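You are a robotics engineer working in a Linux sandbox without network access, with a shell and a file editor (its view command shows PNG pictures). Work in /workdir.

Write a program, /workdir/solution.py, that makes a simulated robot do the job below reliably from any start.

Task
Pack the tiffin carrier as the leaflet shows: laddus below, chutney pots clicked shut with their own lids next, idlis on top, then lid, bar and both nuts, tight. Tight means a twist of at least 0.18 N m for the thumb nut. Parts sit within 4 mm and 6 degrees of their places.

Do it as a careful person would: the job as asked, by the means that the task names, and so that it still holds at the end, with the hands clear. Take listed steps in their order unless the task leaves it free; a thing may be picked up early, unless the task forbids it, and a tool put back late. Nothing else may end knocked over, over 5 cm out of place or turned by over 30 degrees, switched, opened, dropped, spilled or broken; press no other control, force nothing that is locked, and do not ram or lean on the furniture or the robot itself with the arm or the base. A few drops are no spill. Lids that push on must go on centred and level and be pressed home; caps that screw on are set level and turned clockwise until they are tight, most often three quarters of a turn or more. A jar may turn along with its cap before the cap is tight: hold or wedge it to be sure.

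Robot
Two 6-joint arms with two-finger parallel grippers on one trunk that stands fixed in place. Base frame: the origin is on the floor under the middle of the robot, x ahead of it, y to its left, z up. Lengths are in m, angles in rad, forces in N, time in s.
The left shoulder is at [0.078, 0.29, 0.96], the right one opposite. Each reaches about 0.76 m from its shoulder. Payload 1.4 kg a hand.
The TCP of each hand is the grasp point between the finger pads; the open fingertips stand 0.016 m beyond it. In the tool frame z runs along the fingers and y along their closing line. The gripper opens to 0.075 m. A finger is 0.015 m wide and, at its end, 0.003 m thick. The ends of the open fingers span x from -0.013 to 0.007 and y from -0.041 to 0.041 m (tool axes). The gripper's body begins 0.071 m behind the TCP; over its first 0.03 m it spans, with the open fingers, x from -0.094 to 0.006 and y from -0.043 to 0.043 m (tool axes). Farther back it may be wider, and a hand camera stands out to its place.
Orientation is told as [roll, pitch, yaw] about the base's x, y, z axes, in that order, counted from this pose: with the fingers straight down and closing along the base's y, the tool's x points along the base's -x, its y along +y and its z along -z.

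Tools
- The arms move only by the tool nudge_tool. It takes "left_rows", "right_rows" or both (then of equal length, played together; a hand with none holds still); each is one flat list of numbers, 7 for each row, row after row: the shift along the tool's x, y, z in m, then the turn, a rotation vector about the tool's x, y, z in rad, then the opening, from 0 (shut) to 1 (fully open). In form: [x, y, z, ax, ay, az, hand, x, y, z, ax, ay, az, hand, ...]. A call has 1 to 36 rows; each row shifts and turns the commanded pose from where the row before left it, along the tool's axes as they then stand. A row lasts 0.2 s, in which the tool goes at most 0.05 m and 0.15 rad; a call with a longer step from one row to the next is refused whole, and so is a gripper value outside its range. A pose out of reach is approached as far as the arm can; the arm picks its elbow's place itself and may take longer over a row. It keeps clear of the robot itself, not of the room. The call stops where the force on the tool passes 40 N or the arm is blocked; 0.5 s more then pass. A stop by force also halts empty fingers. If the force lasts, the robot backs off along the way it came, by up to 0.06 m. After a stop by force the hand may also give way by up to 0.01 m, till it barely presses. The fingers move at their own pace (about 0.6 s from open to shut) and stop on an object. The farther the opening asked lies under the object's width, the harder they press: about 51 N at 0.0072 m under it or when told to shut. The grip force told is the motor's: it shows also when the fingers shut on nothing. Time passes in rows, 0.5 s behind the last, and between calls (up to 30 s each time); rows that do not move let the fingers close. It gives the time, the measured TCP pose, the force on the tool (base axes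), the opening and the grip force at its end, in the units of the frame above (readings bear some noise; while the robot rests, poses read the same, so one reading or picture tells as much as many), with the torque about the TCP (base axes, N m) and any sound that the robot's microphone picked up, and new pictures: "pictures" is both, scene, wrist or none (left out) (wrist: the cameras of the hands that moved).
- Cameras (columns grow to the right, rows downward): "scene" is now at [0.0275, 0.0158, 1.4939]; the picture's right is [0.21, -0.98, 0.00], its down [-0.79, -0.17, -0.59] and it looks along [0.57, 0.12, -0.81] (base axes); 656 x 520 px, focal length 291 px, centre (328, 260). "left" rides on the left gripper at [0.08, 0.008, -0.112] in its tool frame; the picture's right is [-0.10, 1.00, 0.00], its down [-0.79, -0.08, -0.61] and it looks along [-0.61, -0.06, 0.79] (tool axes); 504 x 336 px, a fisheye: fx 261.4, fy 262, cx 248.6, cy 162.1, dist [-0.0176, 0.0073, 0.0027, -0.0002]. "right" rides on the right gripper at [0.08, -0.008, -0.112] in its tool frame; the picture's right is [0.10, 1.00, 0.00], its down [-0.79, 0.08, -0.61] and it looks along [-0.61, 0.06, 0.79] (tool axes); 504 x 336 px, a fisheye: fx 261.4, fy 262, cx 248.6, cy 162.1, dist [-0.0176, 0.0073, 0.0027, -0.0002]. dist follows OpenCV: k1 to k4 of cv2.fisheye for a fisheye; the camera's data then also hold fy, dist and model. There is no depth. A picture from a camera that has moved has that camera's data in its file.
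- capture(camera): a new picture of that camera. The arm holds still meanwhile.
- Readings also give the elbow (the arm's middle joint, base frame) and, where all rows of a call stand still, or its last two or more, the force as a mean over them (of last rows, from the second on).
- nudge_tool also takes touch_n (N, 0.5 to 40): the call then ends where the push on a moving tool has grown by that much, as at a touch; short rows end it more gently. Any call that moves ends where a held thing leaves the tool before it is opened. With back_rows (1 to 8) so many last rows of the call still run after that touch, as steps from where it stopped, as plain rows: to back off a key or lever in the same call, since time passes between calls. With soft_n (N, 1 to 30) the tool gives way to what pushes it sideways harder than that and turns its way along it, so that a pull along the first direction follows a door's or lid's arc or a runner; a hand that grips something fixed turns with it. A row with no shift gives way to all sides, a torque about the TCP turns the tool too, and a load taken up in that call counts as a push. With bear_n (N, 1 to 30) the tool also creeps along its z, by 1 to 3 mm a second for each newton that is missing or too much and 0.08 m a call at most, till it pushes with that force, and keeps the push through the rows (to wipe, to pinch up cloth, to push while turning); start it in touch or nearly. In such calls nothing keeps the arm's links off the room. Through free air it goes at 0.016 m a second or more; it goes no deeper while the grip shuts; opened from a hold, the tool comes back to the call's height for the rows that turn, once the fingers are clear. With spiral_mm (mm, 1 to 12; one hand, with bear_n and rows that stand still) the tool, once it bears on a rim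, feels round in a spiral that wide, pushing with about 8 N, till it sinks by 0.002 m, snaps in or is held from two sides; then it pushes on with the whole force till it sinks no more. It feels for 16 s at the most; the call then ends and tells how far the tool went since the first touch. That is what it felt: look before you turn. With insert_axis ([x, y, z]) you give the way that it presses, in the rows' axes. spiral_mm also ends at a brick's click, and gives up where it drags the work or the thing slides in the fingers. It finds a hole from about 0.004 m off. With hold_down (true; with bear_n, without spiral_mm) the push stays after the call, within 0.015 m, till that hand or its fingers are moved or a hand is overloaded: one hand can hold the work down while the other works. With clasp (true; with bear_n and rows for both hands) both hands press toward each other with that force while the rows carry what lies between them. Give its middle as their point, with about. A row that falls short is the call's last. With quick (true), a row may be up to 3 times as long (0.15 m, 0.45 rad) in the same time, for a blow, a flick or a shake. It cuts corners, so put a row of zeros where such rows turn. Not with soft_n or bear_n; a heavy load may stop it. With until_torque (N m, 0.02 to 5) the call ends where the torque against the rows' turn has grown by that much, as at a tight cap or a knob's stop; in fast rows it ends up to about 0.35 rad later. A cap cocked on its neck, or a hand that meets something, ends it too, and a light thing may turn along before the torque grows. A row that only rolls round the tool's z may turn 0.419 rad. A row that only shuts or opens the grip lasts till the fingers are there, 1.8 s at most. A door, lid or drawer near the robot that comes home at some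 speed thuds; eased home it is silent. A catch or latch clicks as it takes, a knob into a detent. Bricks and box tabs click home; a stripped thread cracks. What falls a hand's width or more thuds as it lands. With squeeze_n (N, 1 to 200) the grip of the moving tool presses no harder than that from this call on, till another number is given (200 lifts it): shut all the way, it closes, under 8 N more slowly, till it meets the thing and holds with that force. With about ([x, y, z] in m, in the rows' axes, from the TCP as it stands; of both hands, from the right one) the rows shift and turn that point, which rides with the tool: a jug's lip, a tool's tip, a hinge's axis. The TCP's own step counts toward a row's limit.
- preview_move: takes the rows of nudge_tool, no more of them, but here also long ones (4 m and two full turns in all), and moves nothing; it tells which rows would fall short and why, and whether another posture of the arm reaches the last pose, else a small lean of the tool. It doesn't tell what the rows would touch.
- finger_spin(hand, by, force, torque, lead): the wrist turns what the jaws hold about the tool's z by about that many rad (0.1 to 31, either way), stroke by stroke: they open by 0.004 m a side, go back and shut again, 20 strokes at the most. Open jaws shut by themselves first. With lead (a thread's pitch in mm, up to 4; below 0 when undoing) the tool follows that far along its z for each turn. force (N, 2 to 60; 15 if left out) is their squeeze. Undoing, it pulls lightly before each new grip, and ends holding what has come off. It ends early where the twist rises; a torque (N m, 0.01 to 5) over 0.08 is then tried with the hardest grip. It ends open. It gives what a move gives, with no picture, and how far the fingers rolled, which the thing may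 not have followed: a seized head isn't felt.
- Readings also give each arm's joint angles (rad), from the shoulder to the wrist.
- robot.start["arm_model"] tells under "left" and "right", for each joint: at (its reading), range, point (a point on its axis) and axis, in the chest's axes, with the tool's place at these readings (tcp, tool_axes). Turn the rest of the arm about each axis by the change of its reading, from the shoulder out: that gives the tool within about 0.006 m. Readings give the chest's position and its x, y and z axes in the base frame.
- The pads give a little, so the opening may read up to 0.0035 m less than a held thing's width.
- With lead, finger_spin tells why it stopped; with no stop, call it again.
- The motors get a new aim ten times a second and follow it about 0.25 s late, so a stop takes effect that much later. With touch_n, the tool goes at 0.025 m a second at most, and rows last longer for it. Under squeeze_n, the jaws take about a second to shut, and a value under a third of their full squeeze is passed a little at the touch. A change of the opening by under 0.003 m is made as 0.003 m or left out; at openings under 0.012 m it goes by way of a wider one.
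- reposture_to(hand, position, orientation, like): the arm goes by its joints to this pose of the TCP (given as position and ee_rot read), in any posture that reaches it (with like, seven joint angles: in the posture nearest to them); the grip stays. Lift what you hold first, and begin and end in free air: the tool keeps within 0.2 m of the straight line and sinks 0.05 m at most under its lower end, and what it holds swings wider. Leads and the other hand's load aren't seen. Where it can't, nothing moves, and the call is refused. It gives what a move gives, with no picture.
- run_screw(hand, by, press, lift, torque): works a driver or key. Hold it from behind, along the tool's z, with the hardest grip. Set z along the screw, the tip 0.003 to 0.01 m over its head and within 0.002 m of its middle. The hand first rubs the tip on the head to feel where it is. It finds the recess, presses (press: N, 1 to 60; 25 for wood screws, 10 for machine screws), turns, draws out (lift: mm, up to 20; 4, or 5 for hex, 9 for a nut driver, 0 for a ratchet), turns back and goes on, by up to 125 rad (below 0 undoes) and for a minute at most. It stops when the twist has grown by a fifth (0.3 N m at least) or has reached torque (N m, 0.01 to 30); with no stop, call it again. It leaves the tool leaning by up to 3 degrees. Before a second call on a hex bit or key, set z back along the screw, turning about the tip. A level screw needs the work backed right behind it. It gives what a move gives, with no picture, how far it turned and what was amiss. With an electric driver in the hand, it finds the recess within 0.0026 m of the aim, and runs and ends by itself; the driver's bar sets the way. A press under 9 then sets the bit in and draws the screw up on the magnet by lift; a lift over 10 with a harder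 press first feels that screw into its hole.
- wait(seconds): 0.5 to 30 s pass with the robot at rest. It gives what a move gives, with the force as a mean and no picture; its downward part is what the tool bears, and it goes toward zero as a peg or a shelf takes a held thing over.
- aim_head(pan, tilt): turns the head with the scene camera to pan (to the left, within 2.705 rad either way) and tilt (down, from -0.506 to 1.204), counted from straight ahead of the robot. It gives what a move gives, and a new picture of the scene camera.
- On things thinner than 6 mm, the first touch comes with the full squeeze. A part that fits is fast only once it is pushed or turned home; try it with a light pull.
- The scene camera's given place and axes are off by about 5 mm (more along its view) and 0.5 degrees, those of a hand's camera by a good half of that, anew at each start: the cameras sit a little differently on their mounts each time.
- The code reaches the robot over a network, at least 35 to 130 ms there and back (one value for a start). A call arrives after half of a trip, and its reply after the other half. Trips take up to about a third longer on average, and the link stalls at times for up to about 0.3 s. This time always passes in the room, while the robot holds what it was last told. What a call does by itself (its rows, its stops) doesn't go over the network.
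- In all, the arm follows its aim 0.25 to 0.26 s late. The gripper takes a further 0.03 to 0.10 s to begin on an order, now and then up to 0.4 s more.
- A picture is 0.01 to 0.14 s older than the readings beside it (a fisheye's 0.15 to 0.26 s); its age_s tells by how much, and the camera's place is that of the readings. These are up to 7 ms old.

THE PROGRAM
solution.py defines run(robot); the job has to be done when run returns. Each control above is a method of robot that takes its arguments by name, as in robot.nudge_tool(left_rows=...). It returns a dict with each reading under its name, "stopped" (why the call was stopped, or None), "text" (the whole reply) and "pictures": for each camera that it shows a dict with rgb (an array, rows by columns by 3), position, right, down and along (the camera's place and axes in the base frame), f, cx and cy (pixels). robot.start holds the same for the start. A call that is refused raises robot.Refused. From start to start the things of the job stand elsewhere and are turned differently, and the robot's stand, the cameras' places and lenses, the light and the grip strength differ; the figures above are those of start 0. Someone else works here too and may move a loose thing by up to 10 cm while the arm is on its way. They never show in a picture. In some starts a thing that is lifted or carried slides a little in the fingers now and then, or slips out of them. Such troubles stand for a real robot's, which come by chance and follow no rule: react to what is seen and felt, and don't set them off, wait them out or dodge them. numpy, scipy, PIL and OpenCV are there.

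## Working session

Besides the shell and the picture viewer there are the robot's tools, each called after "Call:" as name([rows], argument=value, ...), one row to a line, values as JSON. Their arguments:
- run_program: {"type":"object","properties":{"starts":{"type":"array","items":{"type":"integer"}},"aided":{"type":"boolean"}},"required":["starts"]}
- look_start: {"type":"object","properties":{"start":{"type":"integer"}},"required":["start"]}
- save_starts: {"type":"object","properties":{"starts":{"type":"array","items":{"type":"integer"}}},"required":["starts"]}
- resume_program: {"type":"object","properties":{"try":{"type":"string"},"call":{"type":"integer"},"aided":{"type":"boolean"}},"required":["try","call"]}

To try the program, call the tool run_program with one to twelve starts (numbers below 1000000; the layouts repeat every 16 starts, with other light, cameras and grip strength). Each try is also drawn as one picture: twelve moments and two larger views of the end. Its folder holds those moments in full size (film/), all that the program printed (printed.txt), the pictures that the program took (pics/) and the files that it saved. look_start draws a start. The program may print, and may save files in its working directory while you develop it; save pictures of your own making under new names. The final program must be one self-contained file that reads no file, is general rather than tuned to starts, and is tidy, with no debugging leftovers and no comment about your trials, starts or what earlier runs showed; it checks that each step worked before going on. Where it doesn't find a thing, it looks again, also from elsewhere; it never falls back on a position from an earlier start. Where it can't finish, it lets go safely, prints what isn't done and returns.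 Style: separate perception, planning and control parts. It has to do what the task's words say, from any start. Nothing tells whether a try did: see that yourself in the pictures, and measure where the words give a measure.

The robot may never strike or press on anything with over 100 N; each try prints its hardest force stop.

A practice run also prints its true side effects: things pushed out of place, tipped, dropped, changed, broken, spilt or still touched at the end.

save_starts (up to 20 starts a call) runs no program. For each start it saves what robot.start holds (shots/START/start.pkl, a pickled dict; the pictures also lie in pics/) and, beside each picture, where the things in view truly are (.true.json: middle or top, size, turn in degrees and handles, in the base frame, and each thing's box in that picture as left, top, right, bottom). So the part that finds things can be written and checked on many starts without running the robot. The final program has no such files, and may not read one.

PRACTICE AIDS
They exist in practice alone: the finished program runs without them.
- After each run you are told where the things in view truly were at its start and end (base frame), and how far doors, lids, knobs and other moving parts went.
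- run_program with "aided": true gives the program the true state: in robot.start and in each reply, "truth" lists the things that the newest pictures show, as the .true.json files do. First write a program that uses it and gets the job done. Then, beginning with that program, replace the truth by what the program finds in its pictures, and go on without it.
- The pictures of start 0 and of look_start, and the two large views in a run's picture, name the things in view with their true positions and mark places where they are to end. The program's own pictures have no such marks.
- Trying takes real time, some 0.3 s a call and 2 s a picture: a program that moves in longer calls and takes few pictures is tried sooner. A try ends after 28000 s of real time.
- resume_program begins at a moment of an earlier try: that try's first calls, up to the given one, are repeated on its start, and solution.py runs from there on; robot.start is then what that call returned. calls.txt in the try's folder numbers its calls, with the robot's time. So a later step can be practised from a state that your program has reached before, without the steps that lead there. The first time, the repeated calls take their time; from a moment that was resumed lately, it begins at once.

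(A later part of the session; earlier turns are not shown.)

```bash
cd /workdir && cat src/a_geometry.py src/b_arm.py src/c_parts.py
```

```text
import cv2
import numpy as np
from scipy import ndimage
from scipy.spatial.transform import Rotation


class Setback(Exception):
    """Something did not go as planned; the step may be tried again."""


class Missing(Setback):
    """A thing is not where it was thought to be."""

    def __init__(self, thing):
        super().__init__(f"the {thing} is not to be seen")
        self.thing = thing


class Stopped(Setback):
    """The robot ended a move early."""


# =====================================================================================
# Geometry helpers. A pose is a 4 x 4 matrix; lengths are in m, angles in rad.
# =====================================================================================

EX, EY, EZ = np.eye(3)
FINGERS_DOWN = np.diag([-1.0, 1.0, -1.0])


def unit(v):
    v = np.asarray(v, float)
    return v / (np.linalg.norm(v, axis=-1, keepdims=True) + 1e-12)


def wrap(angle, period=2 * np.pi):
    return (angle + period / 2) % period - period / 2


def heading(angle):
    angle = np.asarray(angle, float)
    return np.stack([np.cos(angle), np.sin(angle), np.zeros_like(angle)], -1)


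def bearing(v):
    return float(np.arctan2(v[1], v[0]))


def skew(v):
    return np.array([[0.0, -v[2], v[1]], [v[2], 0.0, -v[0]], [-v[1], v[0], 0.0]])


def turn(vector):
    """Rotation matrix of a rotation vector."""
    return cv2.Rodrigues(np.asarray(vector, float).reshape(3, 1))[0]


def turn_vector(R):
    """Rotation vector of a rotation matrix."""
    s = np.array([R[2, 1] - R[1, 2], R[0, 2] - R[2, 0], R[1, 0] - R[0, 1]]) / 2
    sine, cosine = np.linalg.norm(s), (R[0, 0] + R[1, 1] + R[2, 2] - 1) / 2
    if cosine < -0.9:
        return Rotation.from_matrix(R).as_rotvec()
    return s * (np.arctan2(sine, cosine) / sine) if sine > 1e-9 else s


def orthonormal(M):
    U, _, V = np.linalg.svd(M)
    return U @ V


def pose(R=None, p=None):
    T = np.eye(4)
    if R is not None:
        T[:3, :3] = R
    if p is not None:
        T[:3, 3] = p
    return T


def flat_pose(x, y, z, yaw=0.0):
    return pose(turn(EZ * yaw), (x, y, z))


def inverse(T):
    return pose(T[:3, :3].T, -T[:3, :3].T @ T[:3, 3])


def apply(T, points):
    return np.asarray(points, float) @ T[:3, :3].T + T[:3, 3]


def shifted(T, by):
    return pose(T[:3, :3], T[:3, 3] + by)


def yaw_of(T):
    return bearing(T[:3, 0])


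def lean_of(T):
    return float(np.arccos(np.clip(T[2, 2], -1, 1)))


def small_move(x):
    """Pose of a small move, given as shift and rotation vector."""
    return pose(turn(x[3:6]), x[:3])


def move_of(T):
    return np.r_[T[:3, 3], turn_vector(T[:3, :3])]


def adjoint(T):
    """Carries a small move from the frame T into its parent frame."""
    A = np.zeros((6, 6))
    A[:3, :3] = A[3:, 3:] = T[:3, :3]
    A[:3, 3:] = skew(T[:3, 3]) @ T[:3, :3]
    return A


def blend(A, B, t):
    return pose(A[:3, :3] @ turn(t * turn_vector(A[:3, :3].T @ B[:3, :3])), A[:3, 3] + t * (B[:3, 3] - A[:3, 3]))


def gap(A, B):
    """Distance and angle between two poses."""
    return (float(np.linalg.norm(A[:3, 3] - B[:3, 3])),
            float(np.linalg.norm(turn_vector(A[:3, :3].T @ B[:3, :3]))))


def turned_about(T, point, vector):
    R = turn(vector)
    return pose(R, point - R @ point) @ T


def about(axis, angles):
    """Stack of rotations about one of the coordinate axes."""
    angles = np.asarray(angles, float)
    R = np.zeros(angles.shape + (3, 3))
    i, j = (axis + 1) % 3, (axis + 2) % 3
    R[..., axis, axis] = 1
    R[..., i, i] = R[..., j, j] = np.cos(angles)
    R[..., j, i] = np.sin(angles)
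    R[..., i, j] = -R[..., j, i]
    return R


def hand_pose(c):
    """Hand poses from rows of x, y, z, roll, pitch, yaw; at zero angles the fingers point down."""
    c = np.asarray(c, float)
    T = np.zeros(c.shape[:-1] + (4, 4))
    T[..., :3, :3] = about(2, c[..., 5]) @ about(1, c[..., 4]) @ about(0, c[..., 3]) @ FINGERS_DOWN
    T[..., :3, 3] = c[..., :3]
    T[..., 3, 3] = 1
    return T


def hand_coordinates(T):
    return np.r_[T[:3, 3], Rotation.from_matrix(T[:3, :3] @ FINGERS_DOWN).as_euler("xyz")]


def grid(*axes):
    """All combinations of the given values, one in each row."""
    return np.stack(np.meshgrid(*axes, indexing="ij"), -1).reshape(-1, len(axes)).astype(float)


# =====================================================================================
# Arm model: ideal kinematics, and the errors that lie between readings and real hand.
# =====================================================================================

JOINT_SLOTS = [0, 1, 3, 4, 5, 6]
MAX_OPENING = 0.075
LEAST_SLACK = 0.035     # nearer to its end, a joint does not follow its aim
FULL_SQUEEZE, LIGHT_SQUEEZE, SOFT_SQUEEZE = 200, 12, 3
FINGERTIP = np.array([[0.007, 0.0, 0.016], [-0.008, 0.0, 0.016]])


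def read_pose(reply, hand):
    return hand_pose([*reply[hand + "_position"], *reply[hand + "_ee_rot"]])


def camera_pose(shot):
    axes = np.array([shot["right"], shot["down"], shot["along"]], float).T
    return pose(orthonormal(axes), shot["position"])


def finger_spheres():
    """Spheres (x, y, z, radius) that fill the finger on the tool's +y side when it is shut."""
    spheres = []
    for z in (14.5, 11, 7, 3, -2, -7, -12, -18, -25, -33, -42, -54):
        r = np.interp(z, (-65, -50, -12, 16), (11, 10.5, 3, 1.5))
        back = np.interp(z, (-45, -32, 16), (-88, -55, -8)) + 1.2 * r
        count = int((7.5 - r - back) / max(5, 1.3 * r)) + 2
        spheres += [(x, r, z, r) for x in np.linspace(back, 7.5 - r, count)]
    spheres += [(x, 17, -60, 5) for x in np.linspace(-84, 4, 12)]
    return np.array(spheres) / 1000


FINGER = finger_spheres()
PALM = np.vstack([grid(np.linspace(-78, -10, 5), np.linspace(-29, 29, 4), [-82], [17]),
                  grid(np.linspace(-88, 0, 12), [-39, 39], [-72, -94], [6]),
                  grid([-88, 0], np.linspace(-32, 32, 9), [-72, -94], [6]),
                  grid([-44], [0], [-110, -130, -150], [31])]) / 1000
CAMERA_BOOM = np.vstack([grid(np.linspace(-10, 65, 7), [0], [-126], [10]), [[85, 0, -122, 23]]]) / 1000


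def hand_spheres(opening):
    """The gripper and its camera, in the tool frame."""
    finger = FINGER + [0, opening / 2, 0, 0]
    return np.vstack([finger, finger * [1, -1, 1, 1], PALM, CAMERA_BOOM])


def carried(T, spheres):
    """Spheres after a move by a pose, or by each of a stack of poses."""
    centres = spheres[:, :3] @ np.swapaxes(T[..., :3, :3], -1, -2) + T[..., None, :3, 3]
    return np.concatenate([centres, np.broadcast_to(spheres[:, 3:], centres.shape[:-1] + (1,))], -1)


class Kinematics:
    """Closed-form kinematics of a yaw-pitch-pitch-pitch-yaw-roll arm; works on stacks."""

    def __init__(self, start, hand):
        model = start["arm_model"][hand]
        chest = np.array(start["chest position"], float)
        points = np.array(model["point"])[JOINT_SLOTS] + chest
        axes = unit(np.array(model["axis"])[JOINT_SLOTS])
        tool = pose(orthonormal(np.array(model["tool_axes"]).T), np.array(model["tcp"]) + chest)
        self.limits = np.array(model["range"])[JOINT_SLOTS]
        self.shoulder = np.r_[points[0, :2], points[1, 2]]
        wrist = points[4] + axes[4] * ((points[5] - points[4]) @ axes[4])
        self.links = [np.linalg.norm(b - a) for a, b in
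                      zip([self.shoulder, *points[1:4]], [*points[1:4], wrist])]
        self.wrist = apply(inverse(tool), wrist) * [1, 0, 1]
        self.sign, self.zero = np.ones(6), np.zeros(6)
        ideal = self.solve(tool)
        self.sign = np.sign((self.chain(ideal)[2] * axes).sum(1))
        self.zero = ideal - self.sign * np.array(model["at"])[JOINT_SLOTS]

    def chain(self, q):
        """Tool pose, and a point and the direction of each joint's axis."""
        c = np.asarray(q) * self.sign + self.zero
        swing = about(2, c[..., 0])
        upper, fore, wrist = (swing @ about(1, c[..., 1:k].sum(-1)) for k in (2, 3, 4))
        p1 = self.shoulder + self.links[0] * swing[..., 0]
        p2 = p1 + self.links[1] * upper[..., 2]
        p3 = p2 + self.links[2] * fore[..., 0]
        p4 = p3 - self.links[3] * wrist[..., 2]
        R = wrist @ about(0, c[..., 4]) @ about(2, c[..., 5])
        T = np.zeros(c.shape[:-1] + (4, 4))
        T[..., :3, :3] = R @ FINGERS_DOWN
        T[..., :3, 3] = p4 - T[..., :3, :3] @ self.wrist
        T[..., 3, 3] = 1
        points = np.stack([0 * p1 + self.shoulder, p1, p2, p3, p4, p4], -2)
        axes = np.stack([swing[..., 2]] + [swing[..., 1]] * 3 + [wrist[..., 0], R[..., 2]], -2)
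        return T, points, axes * self.sign[:, None]

    def tool(self, q):
        return self.chain(q)[0]

    def solve(self, T):
        """Joint angles for a tool pose; NaN where it is out of reach."""
        w = T[..., :3, 3] + T[..., :3, :3] @ self.wrist - self.shoulder
        c0 = np.arctan2(w[..., 1], w[..., 0])
        M = about(2, -c0) @ T[..., :3, :3] @ FINGERS_DOWN
        c4 = np.arcsin(np.clip(-M[..., 1, 2], -1, 1))
        c5 = np.arctan2(M[..., 1, 0], M[..., 1, 1])
        pitch = np.arctan2(M[..., 0, 2], M[..., 2, 2])
        ahead = np.hypot(w[..., 0], w[..., 1]) - self.links[0] + self.links[3] * np.sin(pitch)
        up = w[..., 2] + self.links[3] * np.cos(pitch)
        a, b, d = self.links[1], self.links[2], np.hypot(ahead, up)
        with np.errstate(invalid="ignore"):
            c1 = np.arctan2(ahead, up) - np.arccos((a * a + d * d - b * b) / (2 * a * d))
        fore = np.arctan2(a * np.cos(c1) - up, ahead - a * np.sin(c1))
        c = np.stack([c0, c1, fore - c1, pitch - fore, c4, c5], -1)
        return (c - self.zero) * self.sign

    def slack(self, q):
        """Least distance of any joint from its end, the stretched elbow included."""
        room = np.minimum(q - self.limits[:, 0], self.limits[:, 1] - q).min(-1)
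        bend = q[..., 2] * self.sign[2] + self.zero[2] + np.pi / 2
        return np.nan_to_num(np.minimum(room, (bend - 0.3) / 3), nan=-1.0)

    def weight_torques(self, q):
        """Rough torque of the links' weight about each joint."""
        T, P, A = self.chain(q)
        hand = T[..., :3, 3] + T[..., :3, :3] @ [-0.04, 0.0, -0.09]
        middles = np.concatenate([(P[..., :5, :] + P[..., 1:, :]) / 2, hand[..., None, :]], -2)
        weights = 9.81 * np.array([0.0, 1.2, 1.0, 0.45, 0.4, 0.9])
        borne = np.triu(np.tile(weights, (6, 1)))
        lever = borne @ middles - borne.sum(1)[:, None] * P
        return (np.cross(lever, -EZ) * A).sum(-1)


class ArmModel:
    """Where the hand and its camera really are, given the readings and learnt errors."""

    OFFSET, BASE, SAG, PLAY, DRIFT, MOUNT = (slice(6 * i, 6 * i + 6) for i in range(6))
    USUAL = np.r_[np.zeros(12), 0.0, 0.0006, 0.0005, 0.005, 0.005, 0.0,
                  0.0025, 0.0, 0.0, 0.0005, 0.002, 0.001, np.zeros(12)]
    DRIFT_SPREAD = np.array([0.0005] * 3 + [0.0016] * 3)
    SPREAD = np.r_[0.015, 0.02, 0.02, 0.05, 0.04, 0.05,
                   0.012, 0.008, 0.008, 0.015, 0.025, 0.015,
                   0.0, 0.001, 0.0015, 0.005, 0.005, 0.0,
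                   0.0015, 0.0005, 0.0005, 0.001, 0.001, 0.001,
                   DRIFT_SPREAD,
                   0.003, 0.003, 0.003, 0.004, 0.004, 0.004]

    def __init__(self, start, hand):
        self.hand = hand
        self.kin = Kinematics(start, hand)
        self.errors = self.USUAL.copy()
        self.side = np.zeros(6)
        self.q = np.array(start[hand + "_joint angles"])[JOINT_SLOTS]
        self.read(start)
        self.stated_mount = inverse(read_pose(start, hand)) @ camera_pose(start["pictures"][hand])

    def read(self, reply, way=()):
        """Takes new readings; way lists joint angles that were passed since the last."""
        q = np.array(reply[self.hand + "_joint angles"])[JOINT_SLOTS]
        T, P, A = self.kin.chain(q)
        told = read_pose(reply, self.hand)
        J = np.vstack([np.cross(A, T[:3, 3] - P).T / 1e-4, A.T / 4e-4, np.eye(6) / 8e-4])
        miss = np.r_[(told[:3, 3] - T[:3, 3]) / 1e-4, turn_vector(told[:3, :3] @ T[:3, :3].T) / 4e-4, np.zeros(6)]
        for passed in [*way, q + np.linalg.lstsq(J, miss, rcond=None)[0]]:
            self.side = self.side_after(self.side, passed - self.q)
            self.q = passed
        self.opening = float(reply[self.hand + "_grip_width"])

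    def side_after(self, side, step):
        """Which flank of its play each joint lies on (-1 to 1) after a step."""
        return np.clip(side + step / np.maximum(self.errors[self.PLAY], 0.001), -1, 1)

    def base(self):
        at = pose(p=self.kin.shoulder)
        return at @ small_move(self.errors[self.BASE]) @ inverse(at)

    def bend(self, q, side):
        e = self.errors
        return e[self.OFFSET] + e[self.SAG] * self.kin.weight_torques(q) - e[self.PLAY] * side

    def tool(self, q=None):
        q = self.q if q is None else q
        return self.base() @ self.kin.tool(q + self.bend(q, self.side)) @ small_move(self.errors[self.DRIFT])

    def mount(self):
        return self.stated_mount @ small_move(self.errors[self.MOUNT])

    def camera(self):
        return self.tool() @ self.mount()

    def solve(self, T, side=0.0):
        """Readings at which the real hand is at T."""
        links = self.kin.solve(inverse(self.base()) @ T @ inverse(small_move(self.errors[self.DRIFT])))
        return links - self.bend(links - self.errors[self.OFFSET], side)

    def slack(self, T):
        return self.kin.slack(self.solve(T))

    def within_reach(self, T):
        """A pose, leaned outward about the fingertips as far as the wrist needs to get there."""
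        tips = apply(T, FINGERTIP.mean(0))
        axis, leans = heading(bearing(tips - self.kin.shoulder) - np.pi / 2), np.arange(0, 0.2, 0.01)
        leaned = np.array([turned_about(T, tips, axis * lean) for lean in leans])
        return leaned[np.argmax(np.minimum(self.slack(leaned), LEAST_SLACK) - 0.2 * leans)]

    def link_spheres(self, q):
        """Spheres that fill the arm from its shoulder to its wrist."""
        P = apply(self.base(), self.kin.chain(q + self.errors[self.OFFSET])[1])
        ahead = unit(np.cross(P[..., 4, :] - P[..., 3, :], np.cross(P[..., 2, :] - P[..., 1, :],
                                                                    P[..., 3, :] - P[..., 2, :])))
        centres = [P[..., j, :] + t * (P[..., j + 1, :] - P[..., j, :]) for j in (1, 2) for t in np.arange(6) / 6]
        centres += [P[..., 3, :], P[..., 4, :], P[..., 4, :] + 0.045 * ahead]
        radii = np.array([0.055] * 7 + [0.045] * 6 + [0.038, 0.032])
        centres = np.stack(centres, -2)
        return np.concatenate([centres, np.broadcast_to(radii[:, None], centres.shape[:-1] + (1,))], -1)

    def spheres(self):
        return np.vstack([carried(self.tool(), hand_spheres(self.opening)), self.link_spheres(self.q)])

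    def sensitivity(self):
        """How the real hand moves (base axes) with each of the errors."""
        _, P, A = self.kin.chain(self.q + self.bend(self.q, self.side))
        joints = adjoint(self.base()) @ np.vstack([np.cross(P, A).T, A.T])
        return np.hstack([joints, adjoint(pose(p=self.kin.shoulder)), joints * self.kin.weight_torques(self.q),
                          -joints * self.side, adjoint(self.tool()), np.zeros((6, 6))])


# =====================================================================================
# The parts. Each has its origin in the middle of its underside and its x along the
# line of the rods. An outline is a list of edges: points, directions along the edge,
# outward directions, and the shade in which the part stands out from what lies behind.
# Its bulk is a list of upright cans: x, y, inner radius, outer radius, bottom, top.
# =====================================================================================

TABLE_Z = 0.74
TRAY_HALF_X, TRAY_HALF_Y, TRAY_RIM, TRAY_FLOOR = 0.160, 0.155, 0.0146, 0.004
ROD_X, ROD_R, ROD_TOP, THREAD_START = 0.0685, 0.0029, 0.181, 0.161
PLATE_R, PLATE_H, LUG_X, LUG_Y = 0.0603, 0.0088, 0.079, 0.012
TIN_R, TIN_H, TIN_WALL, TIN_FLOOR, TIN_FOOT, DIVIDER_H = 0.0586, 0.0477, 0.002, 0.006, 0.003, 0.017
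EAR_R, HOLE_R, EAR_H, TIN_EAR_Z, LID_EAR_Z = 0.0088, 0.0035, 0.003, 0.044, 0.0063
LID_R, LID_EDGE, KNOB_R, KNOB_TOP = 0.0587, 0.0041, 0.0169, 0.0185
LADDU_R, LADDU_CUP = 0.0168, 0.002
IDLI_R, IDLI_H = 0.0192, 0.023
POT_R, POT_FOOT, POT_H, SEAT_X, SEAT_R, SEAT_H = 0.0214, 0.0209, 0.0267, 0.027, 0.024, 0.009
CAP_R, CAP_H, CAP_SKIRT = 0.0247, 0.0096, 0.004
BAR_X, BAR_Y, BAR_TOP, BAR_HOLE_R = 0.0788, 0.0104, 0.0145, 0.0036
HANDLE_X, HANDLE_R, HANDLE_Z, STAY_X = 0.021, 0.007, 0.048, 0.024
NUT_R, NUT_H, BORE_R, COLLAR_R = 0.01275, 0.0169, 0.0033, 0.011
NUT_SLIDE, NUT_TRAVEL, PITCH = 0.008, 0.006, 0.001     # a nut slides onto its rod, then is screwed down
TIN_STEP, FOOD_RING = 0.045, 0.0323
TILTS = np.arange(0.0, 0.95, 0.1)       # how far the fingers may lean away from the arm


def ring(centre, radius, shade, count, arc=(0.0, 2 * np.pi), out=1):
    a = arc[0] + (arc[1] - arc[0]) * (np.arange(count) + 0.5) / count
    return centre + radius * heading(a), heading(a + np.pi / 2), out * heading(a), shade


def line(a, b, out, shade, count):
    a, b = np.asarray(a, float), np.asarray(b, float)
    t = (np.arange(count)[:, None] + 0.5) / count
    return a + t * (b - a), np.tile(unit(b - a), (count, 1)), np.tile(unit(out), (count, 1)), shade


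def cylinder_sides(eye, a, b, radius, shade, count):
    """The two straight edges of a cylinder's silhouette."""
    axis = unit(b - a)
    toward = eye - a - axis * ((eye - a) @ axis)
    cosine = min(radius / np.linalg.norm(toward), 1.0)
    outs = [cosine * unit(toward) + s * np.sqrt(1 - cosine ** 2) * np.cross(axis, unit(toward)) for s in (1, -1)]
    return [line(a + radius * out, b + radius * out, out, shade, count) for out in outs]


def rounded(eye, radius, height, shade, count, arc=np.pi):
    """Silhouette of a ball, or of a disc with a round edge, up to an angle either side of its top."""
    centre = EZ * height / 2
    view = unit(eye - centre)
    side = unit(np.cross(EZ + 0.001 * EX, view))
    a = arc * (2 * np.arange(count)[:, None] + 1 - count) / count
    out = np.cos(a) * np.cross(view, side) + np.sin(a) * side
    for _ in range(3):
        points = centre + (radius - height / 2) * unit(out * [1, 1, 0]) + height / 2 * out
        rays = unit(eye - points)
        out = unit(out - rays * (out * rays).sum(1, keepdims=True))
    return points, np.cross(rays, out), out, shade


def ear_edges(z):
    edges = []
    for a in (0.0, np.pi):
        centre = ROD_X * heading(a) + EZ * z
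        edges += [ring(centre, EAR_R, "shiny", 18, (a - 2.2, a + 2.2)), ring(centre, HOLE_R, "shiny", 10, out=-1)]
    return edges


def rim_edges(radius, z):
    return [ring(EZ * z, radius, "steel", 36, (a + 0.2, a + np.pi - 0.2)) for a in (0.0, np.pi)]


def pinches(c, inset, lowest=0.002):
    """Hand poses (rows of coordinates) with the pads on a point, this far from the fingers' ends."""
    T = hand_pose(c) @ pose(p=[0.4 * inset - 0.0005, 0, inset - FINGERTIP[0, 2]])
    T[:, 2, 3] += np.maximum(lowest - carried(T, np.c_[FINGERTIP, [0, 0]])[..., 2].min(1), 0)
    return T


def upright_pinches(z, inset, lowest=0.002, rolls=(0.0,)):
    return pinches(grid([0], [0], [z], rolls, -TILTS, [0]), inset, lowest)


class Part:
    name = ""
    period = None       # turn after which the part looks the same; None if it is round
    radius = 0.0
    height = 0.0
    face = 0.0          # height at which it shows as a patch of its colour
    colour = "grey"
    weight = 0.0
    width = 0.0         # between the fingers
    squeeze = FULL_SQUEEZE
    spare = 0.014       # by how much the fingers stand wider on their way to it
    release = 0.0045    # and when they leave it
    hole = None         # height at which it first meets the rods, if it goes on them
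    drops = (0.0,)      # heights over its place from which it may be let go
    play = 0.004        # how far from its place it may be seen

    def __repr__(self):
        return self.name

    def turns(self):
        """The turns after which it looks the same."""
        return np.array([flat_pose(0, 0, 0, a) for a in np.arange(0, 2 * np.pi - 0.01, self.period or np.pi / 12)])

    def holds(self):
        """Poses of a hand that holds it, but for those turns."""
        raise NotImplementedError

    def fittings(self):
        """Further cans that a hand must keep off."""
        return []

    def outline(self, eye):
        raise NotImplementedError

    def cans(self):
        return [(0, 0, 0, self.radius, 0, self.height)]


class Tray(Part):
    name, period, radius, height, colour = "tray", np.pi, TRAY_HALF_X, TRAY_RIM, "purple"

    def outline(self, eye):
        x, y, z, c = TRAY_HALF_X, TRAY_HALF_Y, TRAY_RIM, 0.025
        return ([line((s * x, c - y, z), (s * x, y - c, z), s * EX, "purple", 24) for s in (1, -1)]
                + [line((c - x, s * y, z), (x - c, s * y, z), s * EY, "purple", 24) for s in (1, -1)])

    def cans(self):
        return []


class Frame(Part):
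    name, period, radius, height, face = "frame", np.pi, PLATE_R, PLATE_H, PLATE_H
    width, spare, release, weight = 2 * ROD_R, 0.024, 0.016, 4.6

    def fittings(self):
        return [(s * ROD_X, 0, 0, ROD_R + 0.004, 0, ROD_TOP + 0.002) for s in (1, -1)]

    def holds(self):
        return pinches(grid([ROD_X], [0], [0.145], [0], -TILTS[1::2], np.arange(24) * np.pi / 12), 0.010)

    def outline(self, eye):
        edges = [ring(EZ * PLATE_H, PLATE_R, "steel", 30, (a + 0.3, a + np.pi - 0.3)) for a in (0.0, np.pi)]
        for s in (1, -1):
            near, end, foot = (np.array([s * x, 0, PLATE_H]) for x in (PLATE_R + 0.003, LUG_X, ROD_X))
            edges.append(line(end - 0.009 * EY, end + 0.009 * EY, s * EX, "steel", 5))
            edges += [line(near + t * LUG_Y * EY, end + t * LUG_Y * EY, t * EY, "steel", 5) for t in (1, -1)]
            thread, tip = (foot + EZ * (z - PLATE_H) for z in (THREAD_START, ROD_TOP))
            edges += cylinder_sides(eye, thread + 0.002 * EZ, tip - 0.002 * EZ, ROD_R, "steel", 8)
            edges.append(ring(tip, 0.7 * ROD_R, "steel", 3, bearing(foot - eye) + np.array([-0.6, 0.6])))
        return edges

    def cans(self):
        return ([(0, 0, 0, PLATE_R, 0, PLATE_H)]
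                + [(s * ROD_X, 0, 0, r, 0, z) for s in (1, -1) for r, z in ((LUG_Y, PLATE_H), (ROD_R, ROD_TOP))])


class Tin(Part):
    name, period, radius, height, face = "tin", np.pi, TIN_R, TIN_H, TIN_H
    width, release, weight, hole = 0.004, 0.008, 0.8, TIN_EAR_Z - EAR_H

    def holds(self):
        a, side, tilt = grid(np.radians(np.arange(60, 121, 10)), [1, -1], TILTS).T
        wall = (TIN_R - TIN_WALL) * heading(a) + EZ * (TIN_H - 0.014)
        return pinches(np.c_[wall, 0 * a, -tilt, a + side * np.pi / 2], 0.006)

    def outline(self, eye):
        return rim_edges(TIN_R, TIN_H) + ear_edges(TIN_EAR_Z)

    def cans(self):
        return ([(0, 0, TIN_R - TIN_WALL, TIN_R, 0, TIN_H), (0, 0, 0, TIN_R, 0, TIN_FLOOR)]
                + [(s * ROD_X, 0, HOLE_R, EAR_R, TIN_EAR_Z - EAR_H, TIN_EAR_Z) for s in (1, -1)])


class DividedTin(Tin):
    name = "divided tin"

    def fittings(self):
        return [(*xy, 0, 0.0015, 0, DIVIDER_H) for t in np.linspace(-0.054, 0.054, 28) for xy in ((t, 0), (0, t))]


class PotTin(Tin):
    name = "pot tin"


class Lid(Part):
    name, period, radius, height, face = "lid", np.pi, LID_R, KNOB_TOP, LID_EDGE
    width, release, weight, hole = 2 * KNOB_R, 0.010, 0.5, LID_EAR_Z - EAR_H

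    def holds(self):
        return pinches(grid([0], [0], [0.013], [0], -TILTS, np.arange(12) * np.pi / 12), 0.003, 0.0085)

    def outline(self, eye):
        return rim_edges(LID_R, LID_EDGE) + ear_edges(LID_EAR_Z)

    def cans(self):
        return ([(0, 0, 0, LID_R, 0, LID_EDGE), (0, 0, 0, KNOB_R, 0, KNOB_TOP)]
                + [(s * ROD_X, 0, HOLE_R, EAR_R, LID_EAR_Z - EAR_H, LID_EAR_Z) for s in (1, -1)])


class Laddu(Part):
    name, radius, height, face, colour = "laddu", LADDU_R, 2 * LADDU_R, LADDU_R, "orange"
    width, squeeze, drops, play = 2 * LADDU_R, SOFT_SQUEEZE, (0.001, 0.004), 0.007

    def holds(self):
        return upright_pinches(LADDU_R, 0.003, rolls=(-0.1, 0.0, 0.1))

    def outline(self, eye):
        return [rounded(eye, LADDU_R, 2 * LADDU_R, "orange", 32)]

    def cans(self):
        return [(0, 0, 0, LADDU_R * r, 0, LADDU_R * (1 + h)) for r, h in ((1, 0.4), (0.85, 0.75), (0.55, 1))]


class Idli(Part):
    name, radius, height, face, colour = "idli", IDLI_R, IDLI_H, IDLI_H / 2, "white"
    width, squeeze, drops, play = 2 * IDLI_R, SOFT_SQUEEZE, (0.005, 0.008), 0.007

    def holds(self):
        return upright_pinches(IDLI_H / 2, 0.003, rolls=(-0.14, 0.0, 0.14))

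    def outline(self, eye):
        return [rounded(eye, IDLI_R, IDLI_H, "pale", 30, 2.3)]

    def cans(self):
        return [(0, 0, 0, IDLI_R, 0, 0.7 * IDLI_H), (0, 0, 0, 0.75 * IDLI_R, 0, IDLI_H)]


class Pot(Part):
    radius, height, face = POT_R, POT_H, POT_H / 2
    width, squeeze, spare = 2 * POT_R, LIGHT_SQUEEZE, 0.012

    def __init__(self, colour):
        self.name, self.colour = colour + " pot", colour

    def holds(self):
        return upright_pinches(POT_H - 0.008, 0.005)

    def outline(self, eye):
        a = bearing(eye)
        return [ring(EZ * POT_H, POT_R, self.colour, 32, (a + 1.1, a + 2 * np.pi - 1.1)),
                ring(EZ * 0.0, POT_FOOT, self.colour, 12, (a - 1.35, a + 1.35))]


class Cap(Part):
    radius, height, face = CAP_R, CAP_H, CAP_H / 2
    width, squeeze, spare = 2 * CAP_R, LIGHT_SQUEEZE, 0.011

    def __init__(self, colour):
        self.name, self.colour = colour + " pot lid", colour

    def holds(self):
        return upright_pinches(0.005, 0.003, 0.0015)

    def outline(self, eye):
        a = bearing(eye)
        return [ring(EZ * CAP_H, CAP_R, self.colour, 28, (a + 1.2, a + 2 * np.pi - 1.2)),
                ring(EZ * 0.0, CAP_R, self.colour, 18, (a - 1.3, a + 1.3))]


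class Bar(Part):
    name, period, radius, height, face = "bar", np.pi, BAR_Y, BAR_TOP, BAR_TOP
    width, release, weight, hole = 0.052, 0.010, 0.5, 0.0

    def holds(self):
        return pinches(grid([0], [0], [HANDLE_Z - 0.004], [0], -TILTS, [np.pi / 2]), 0.008)

    def outline(self, eye):
        x, y, z = BAR_X, BAR_Y, BAR_TOP
        edges = [line((-x, s * y, z), (x, s * y, z), s * EY, "steel", 24) for s in (1, -1)]
        edges += [line((s * x, -y, z), (s * x, y, z), s * EX, "steel", 8) for s in (1, -1)]
        edges += [ring(np.array([s * ROD_X, 0, z]), BAR_HOLE_R, "dark", 10) for s in (1, -1)]
        ends = [np.array([s * 0.8 * HANDLE_X, 0, HANDLE_Z]) for s in (1, -1)]
        return edges + cylinder_sides(eye, *ends, HANDLE_R, "dark", 8)

    def cans(self):
        return ([(x, 0, 0, BAR_Y, 0, BAR_TOP) for x in np.linspace(-ROD_X, ROD_X, 9)]
                + [(x, 0, 0, HANDLE_R, HANDLE_Z - HANDLE_R, HANDLE_Z + HANDLE_R) for x in np.linspace(-0.018, 0.018, 5)])


class Nut(Part):
    name, radius, height, face, colour = "nut", NUT_R, NUT_H, NUT_H / 2, "black"
    width, release, hole = 2 * NUT_R, 0.012, 0.0

    def holds(self):
        return pinches(grid([0], [0], [0.010], [0], [-0.4, -0.5, -0.6], [0]), 0.003, 0.0055)

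    @staticmethod
    def turning_holds():
        """At these leans the wrist stays about over the nut while the hand turns round it."""
        return pinches(grid([0], [0], [0.010], [0], [-0.25, -0.35, -0.15, -0.5, -0.6], [0]), 0.003, 0.005)

    def outline(self, eye):
        a = bearing(eye)
        return [ring(EZ * NUT_H, NUT_R, "steel", 22, (a + 1.3, a + 2 * np.pi - 1.3)),
                ring(EZ * NUT_H, BORE_R, "dark", 10), ring(EZ * 0.0, COLLAR_R, "dark", 8, (a - 0.6, a + 0.6))]
```

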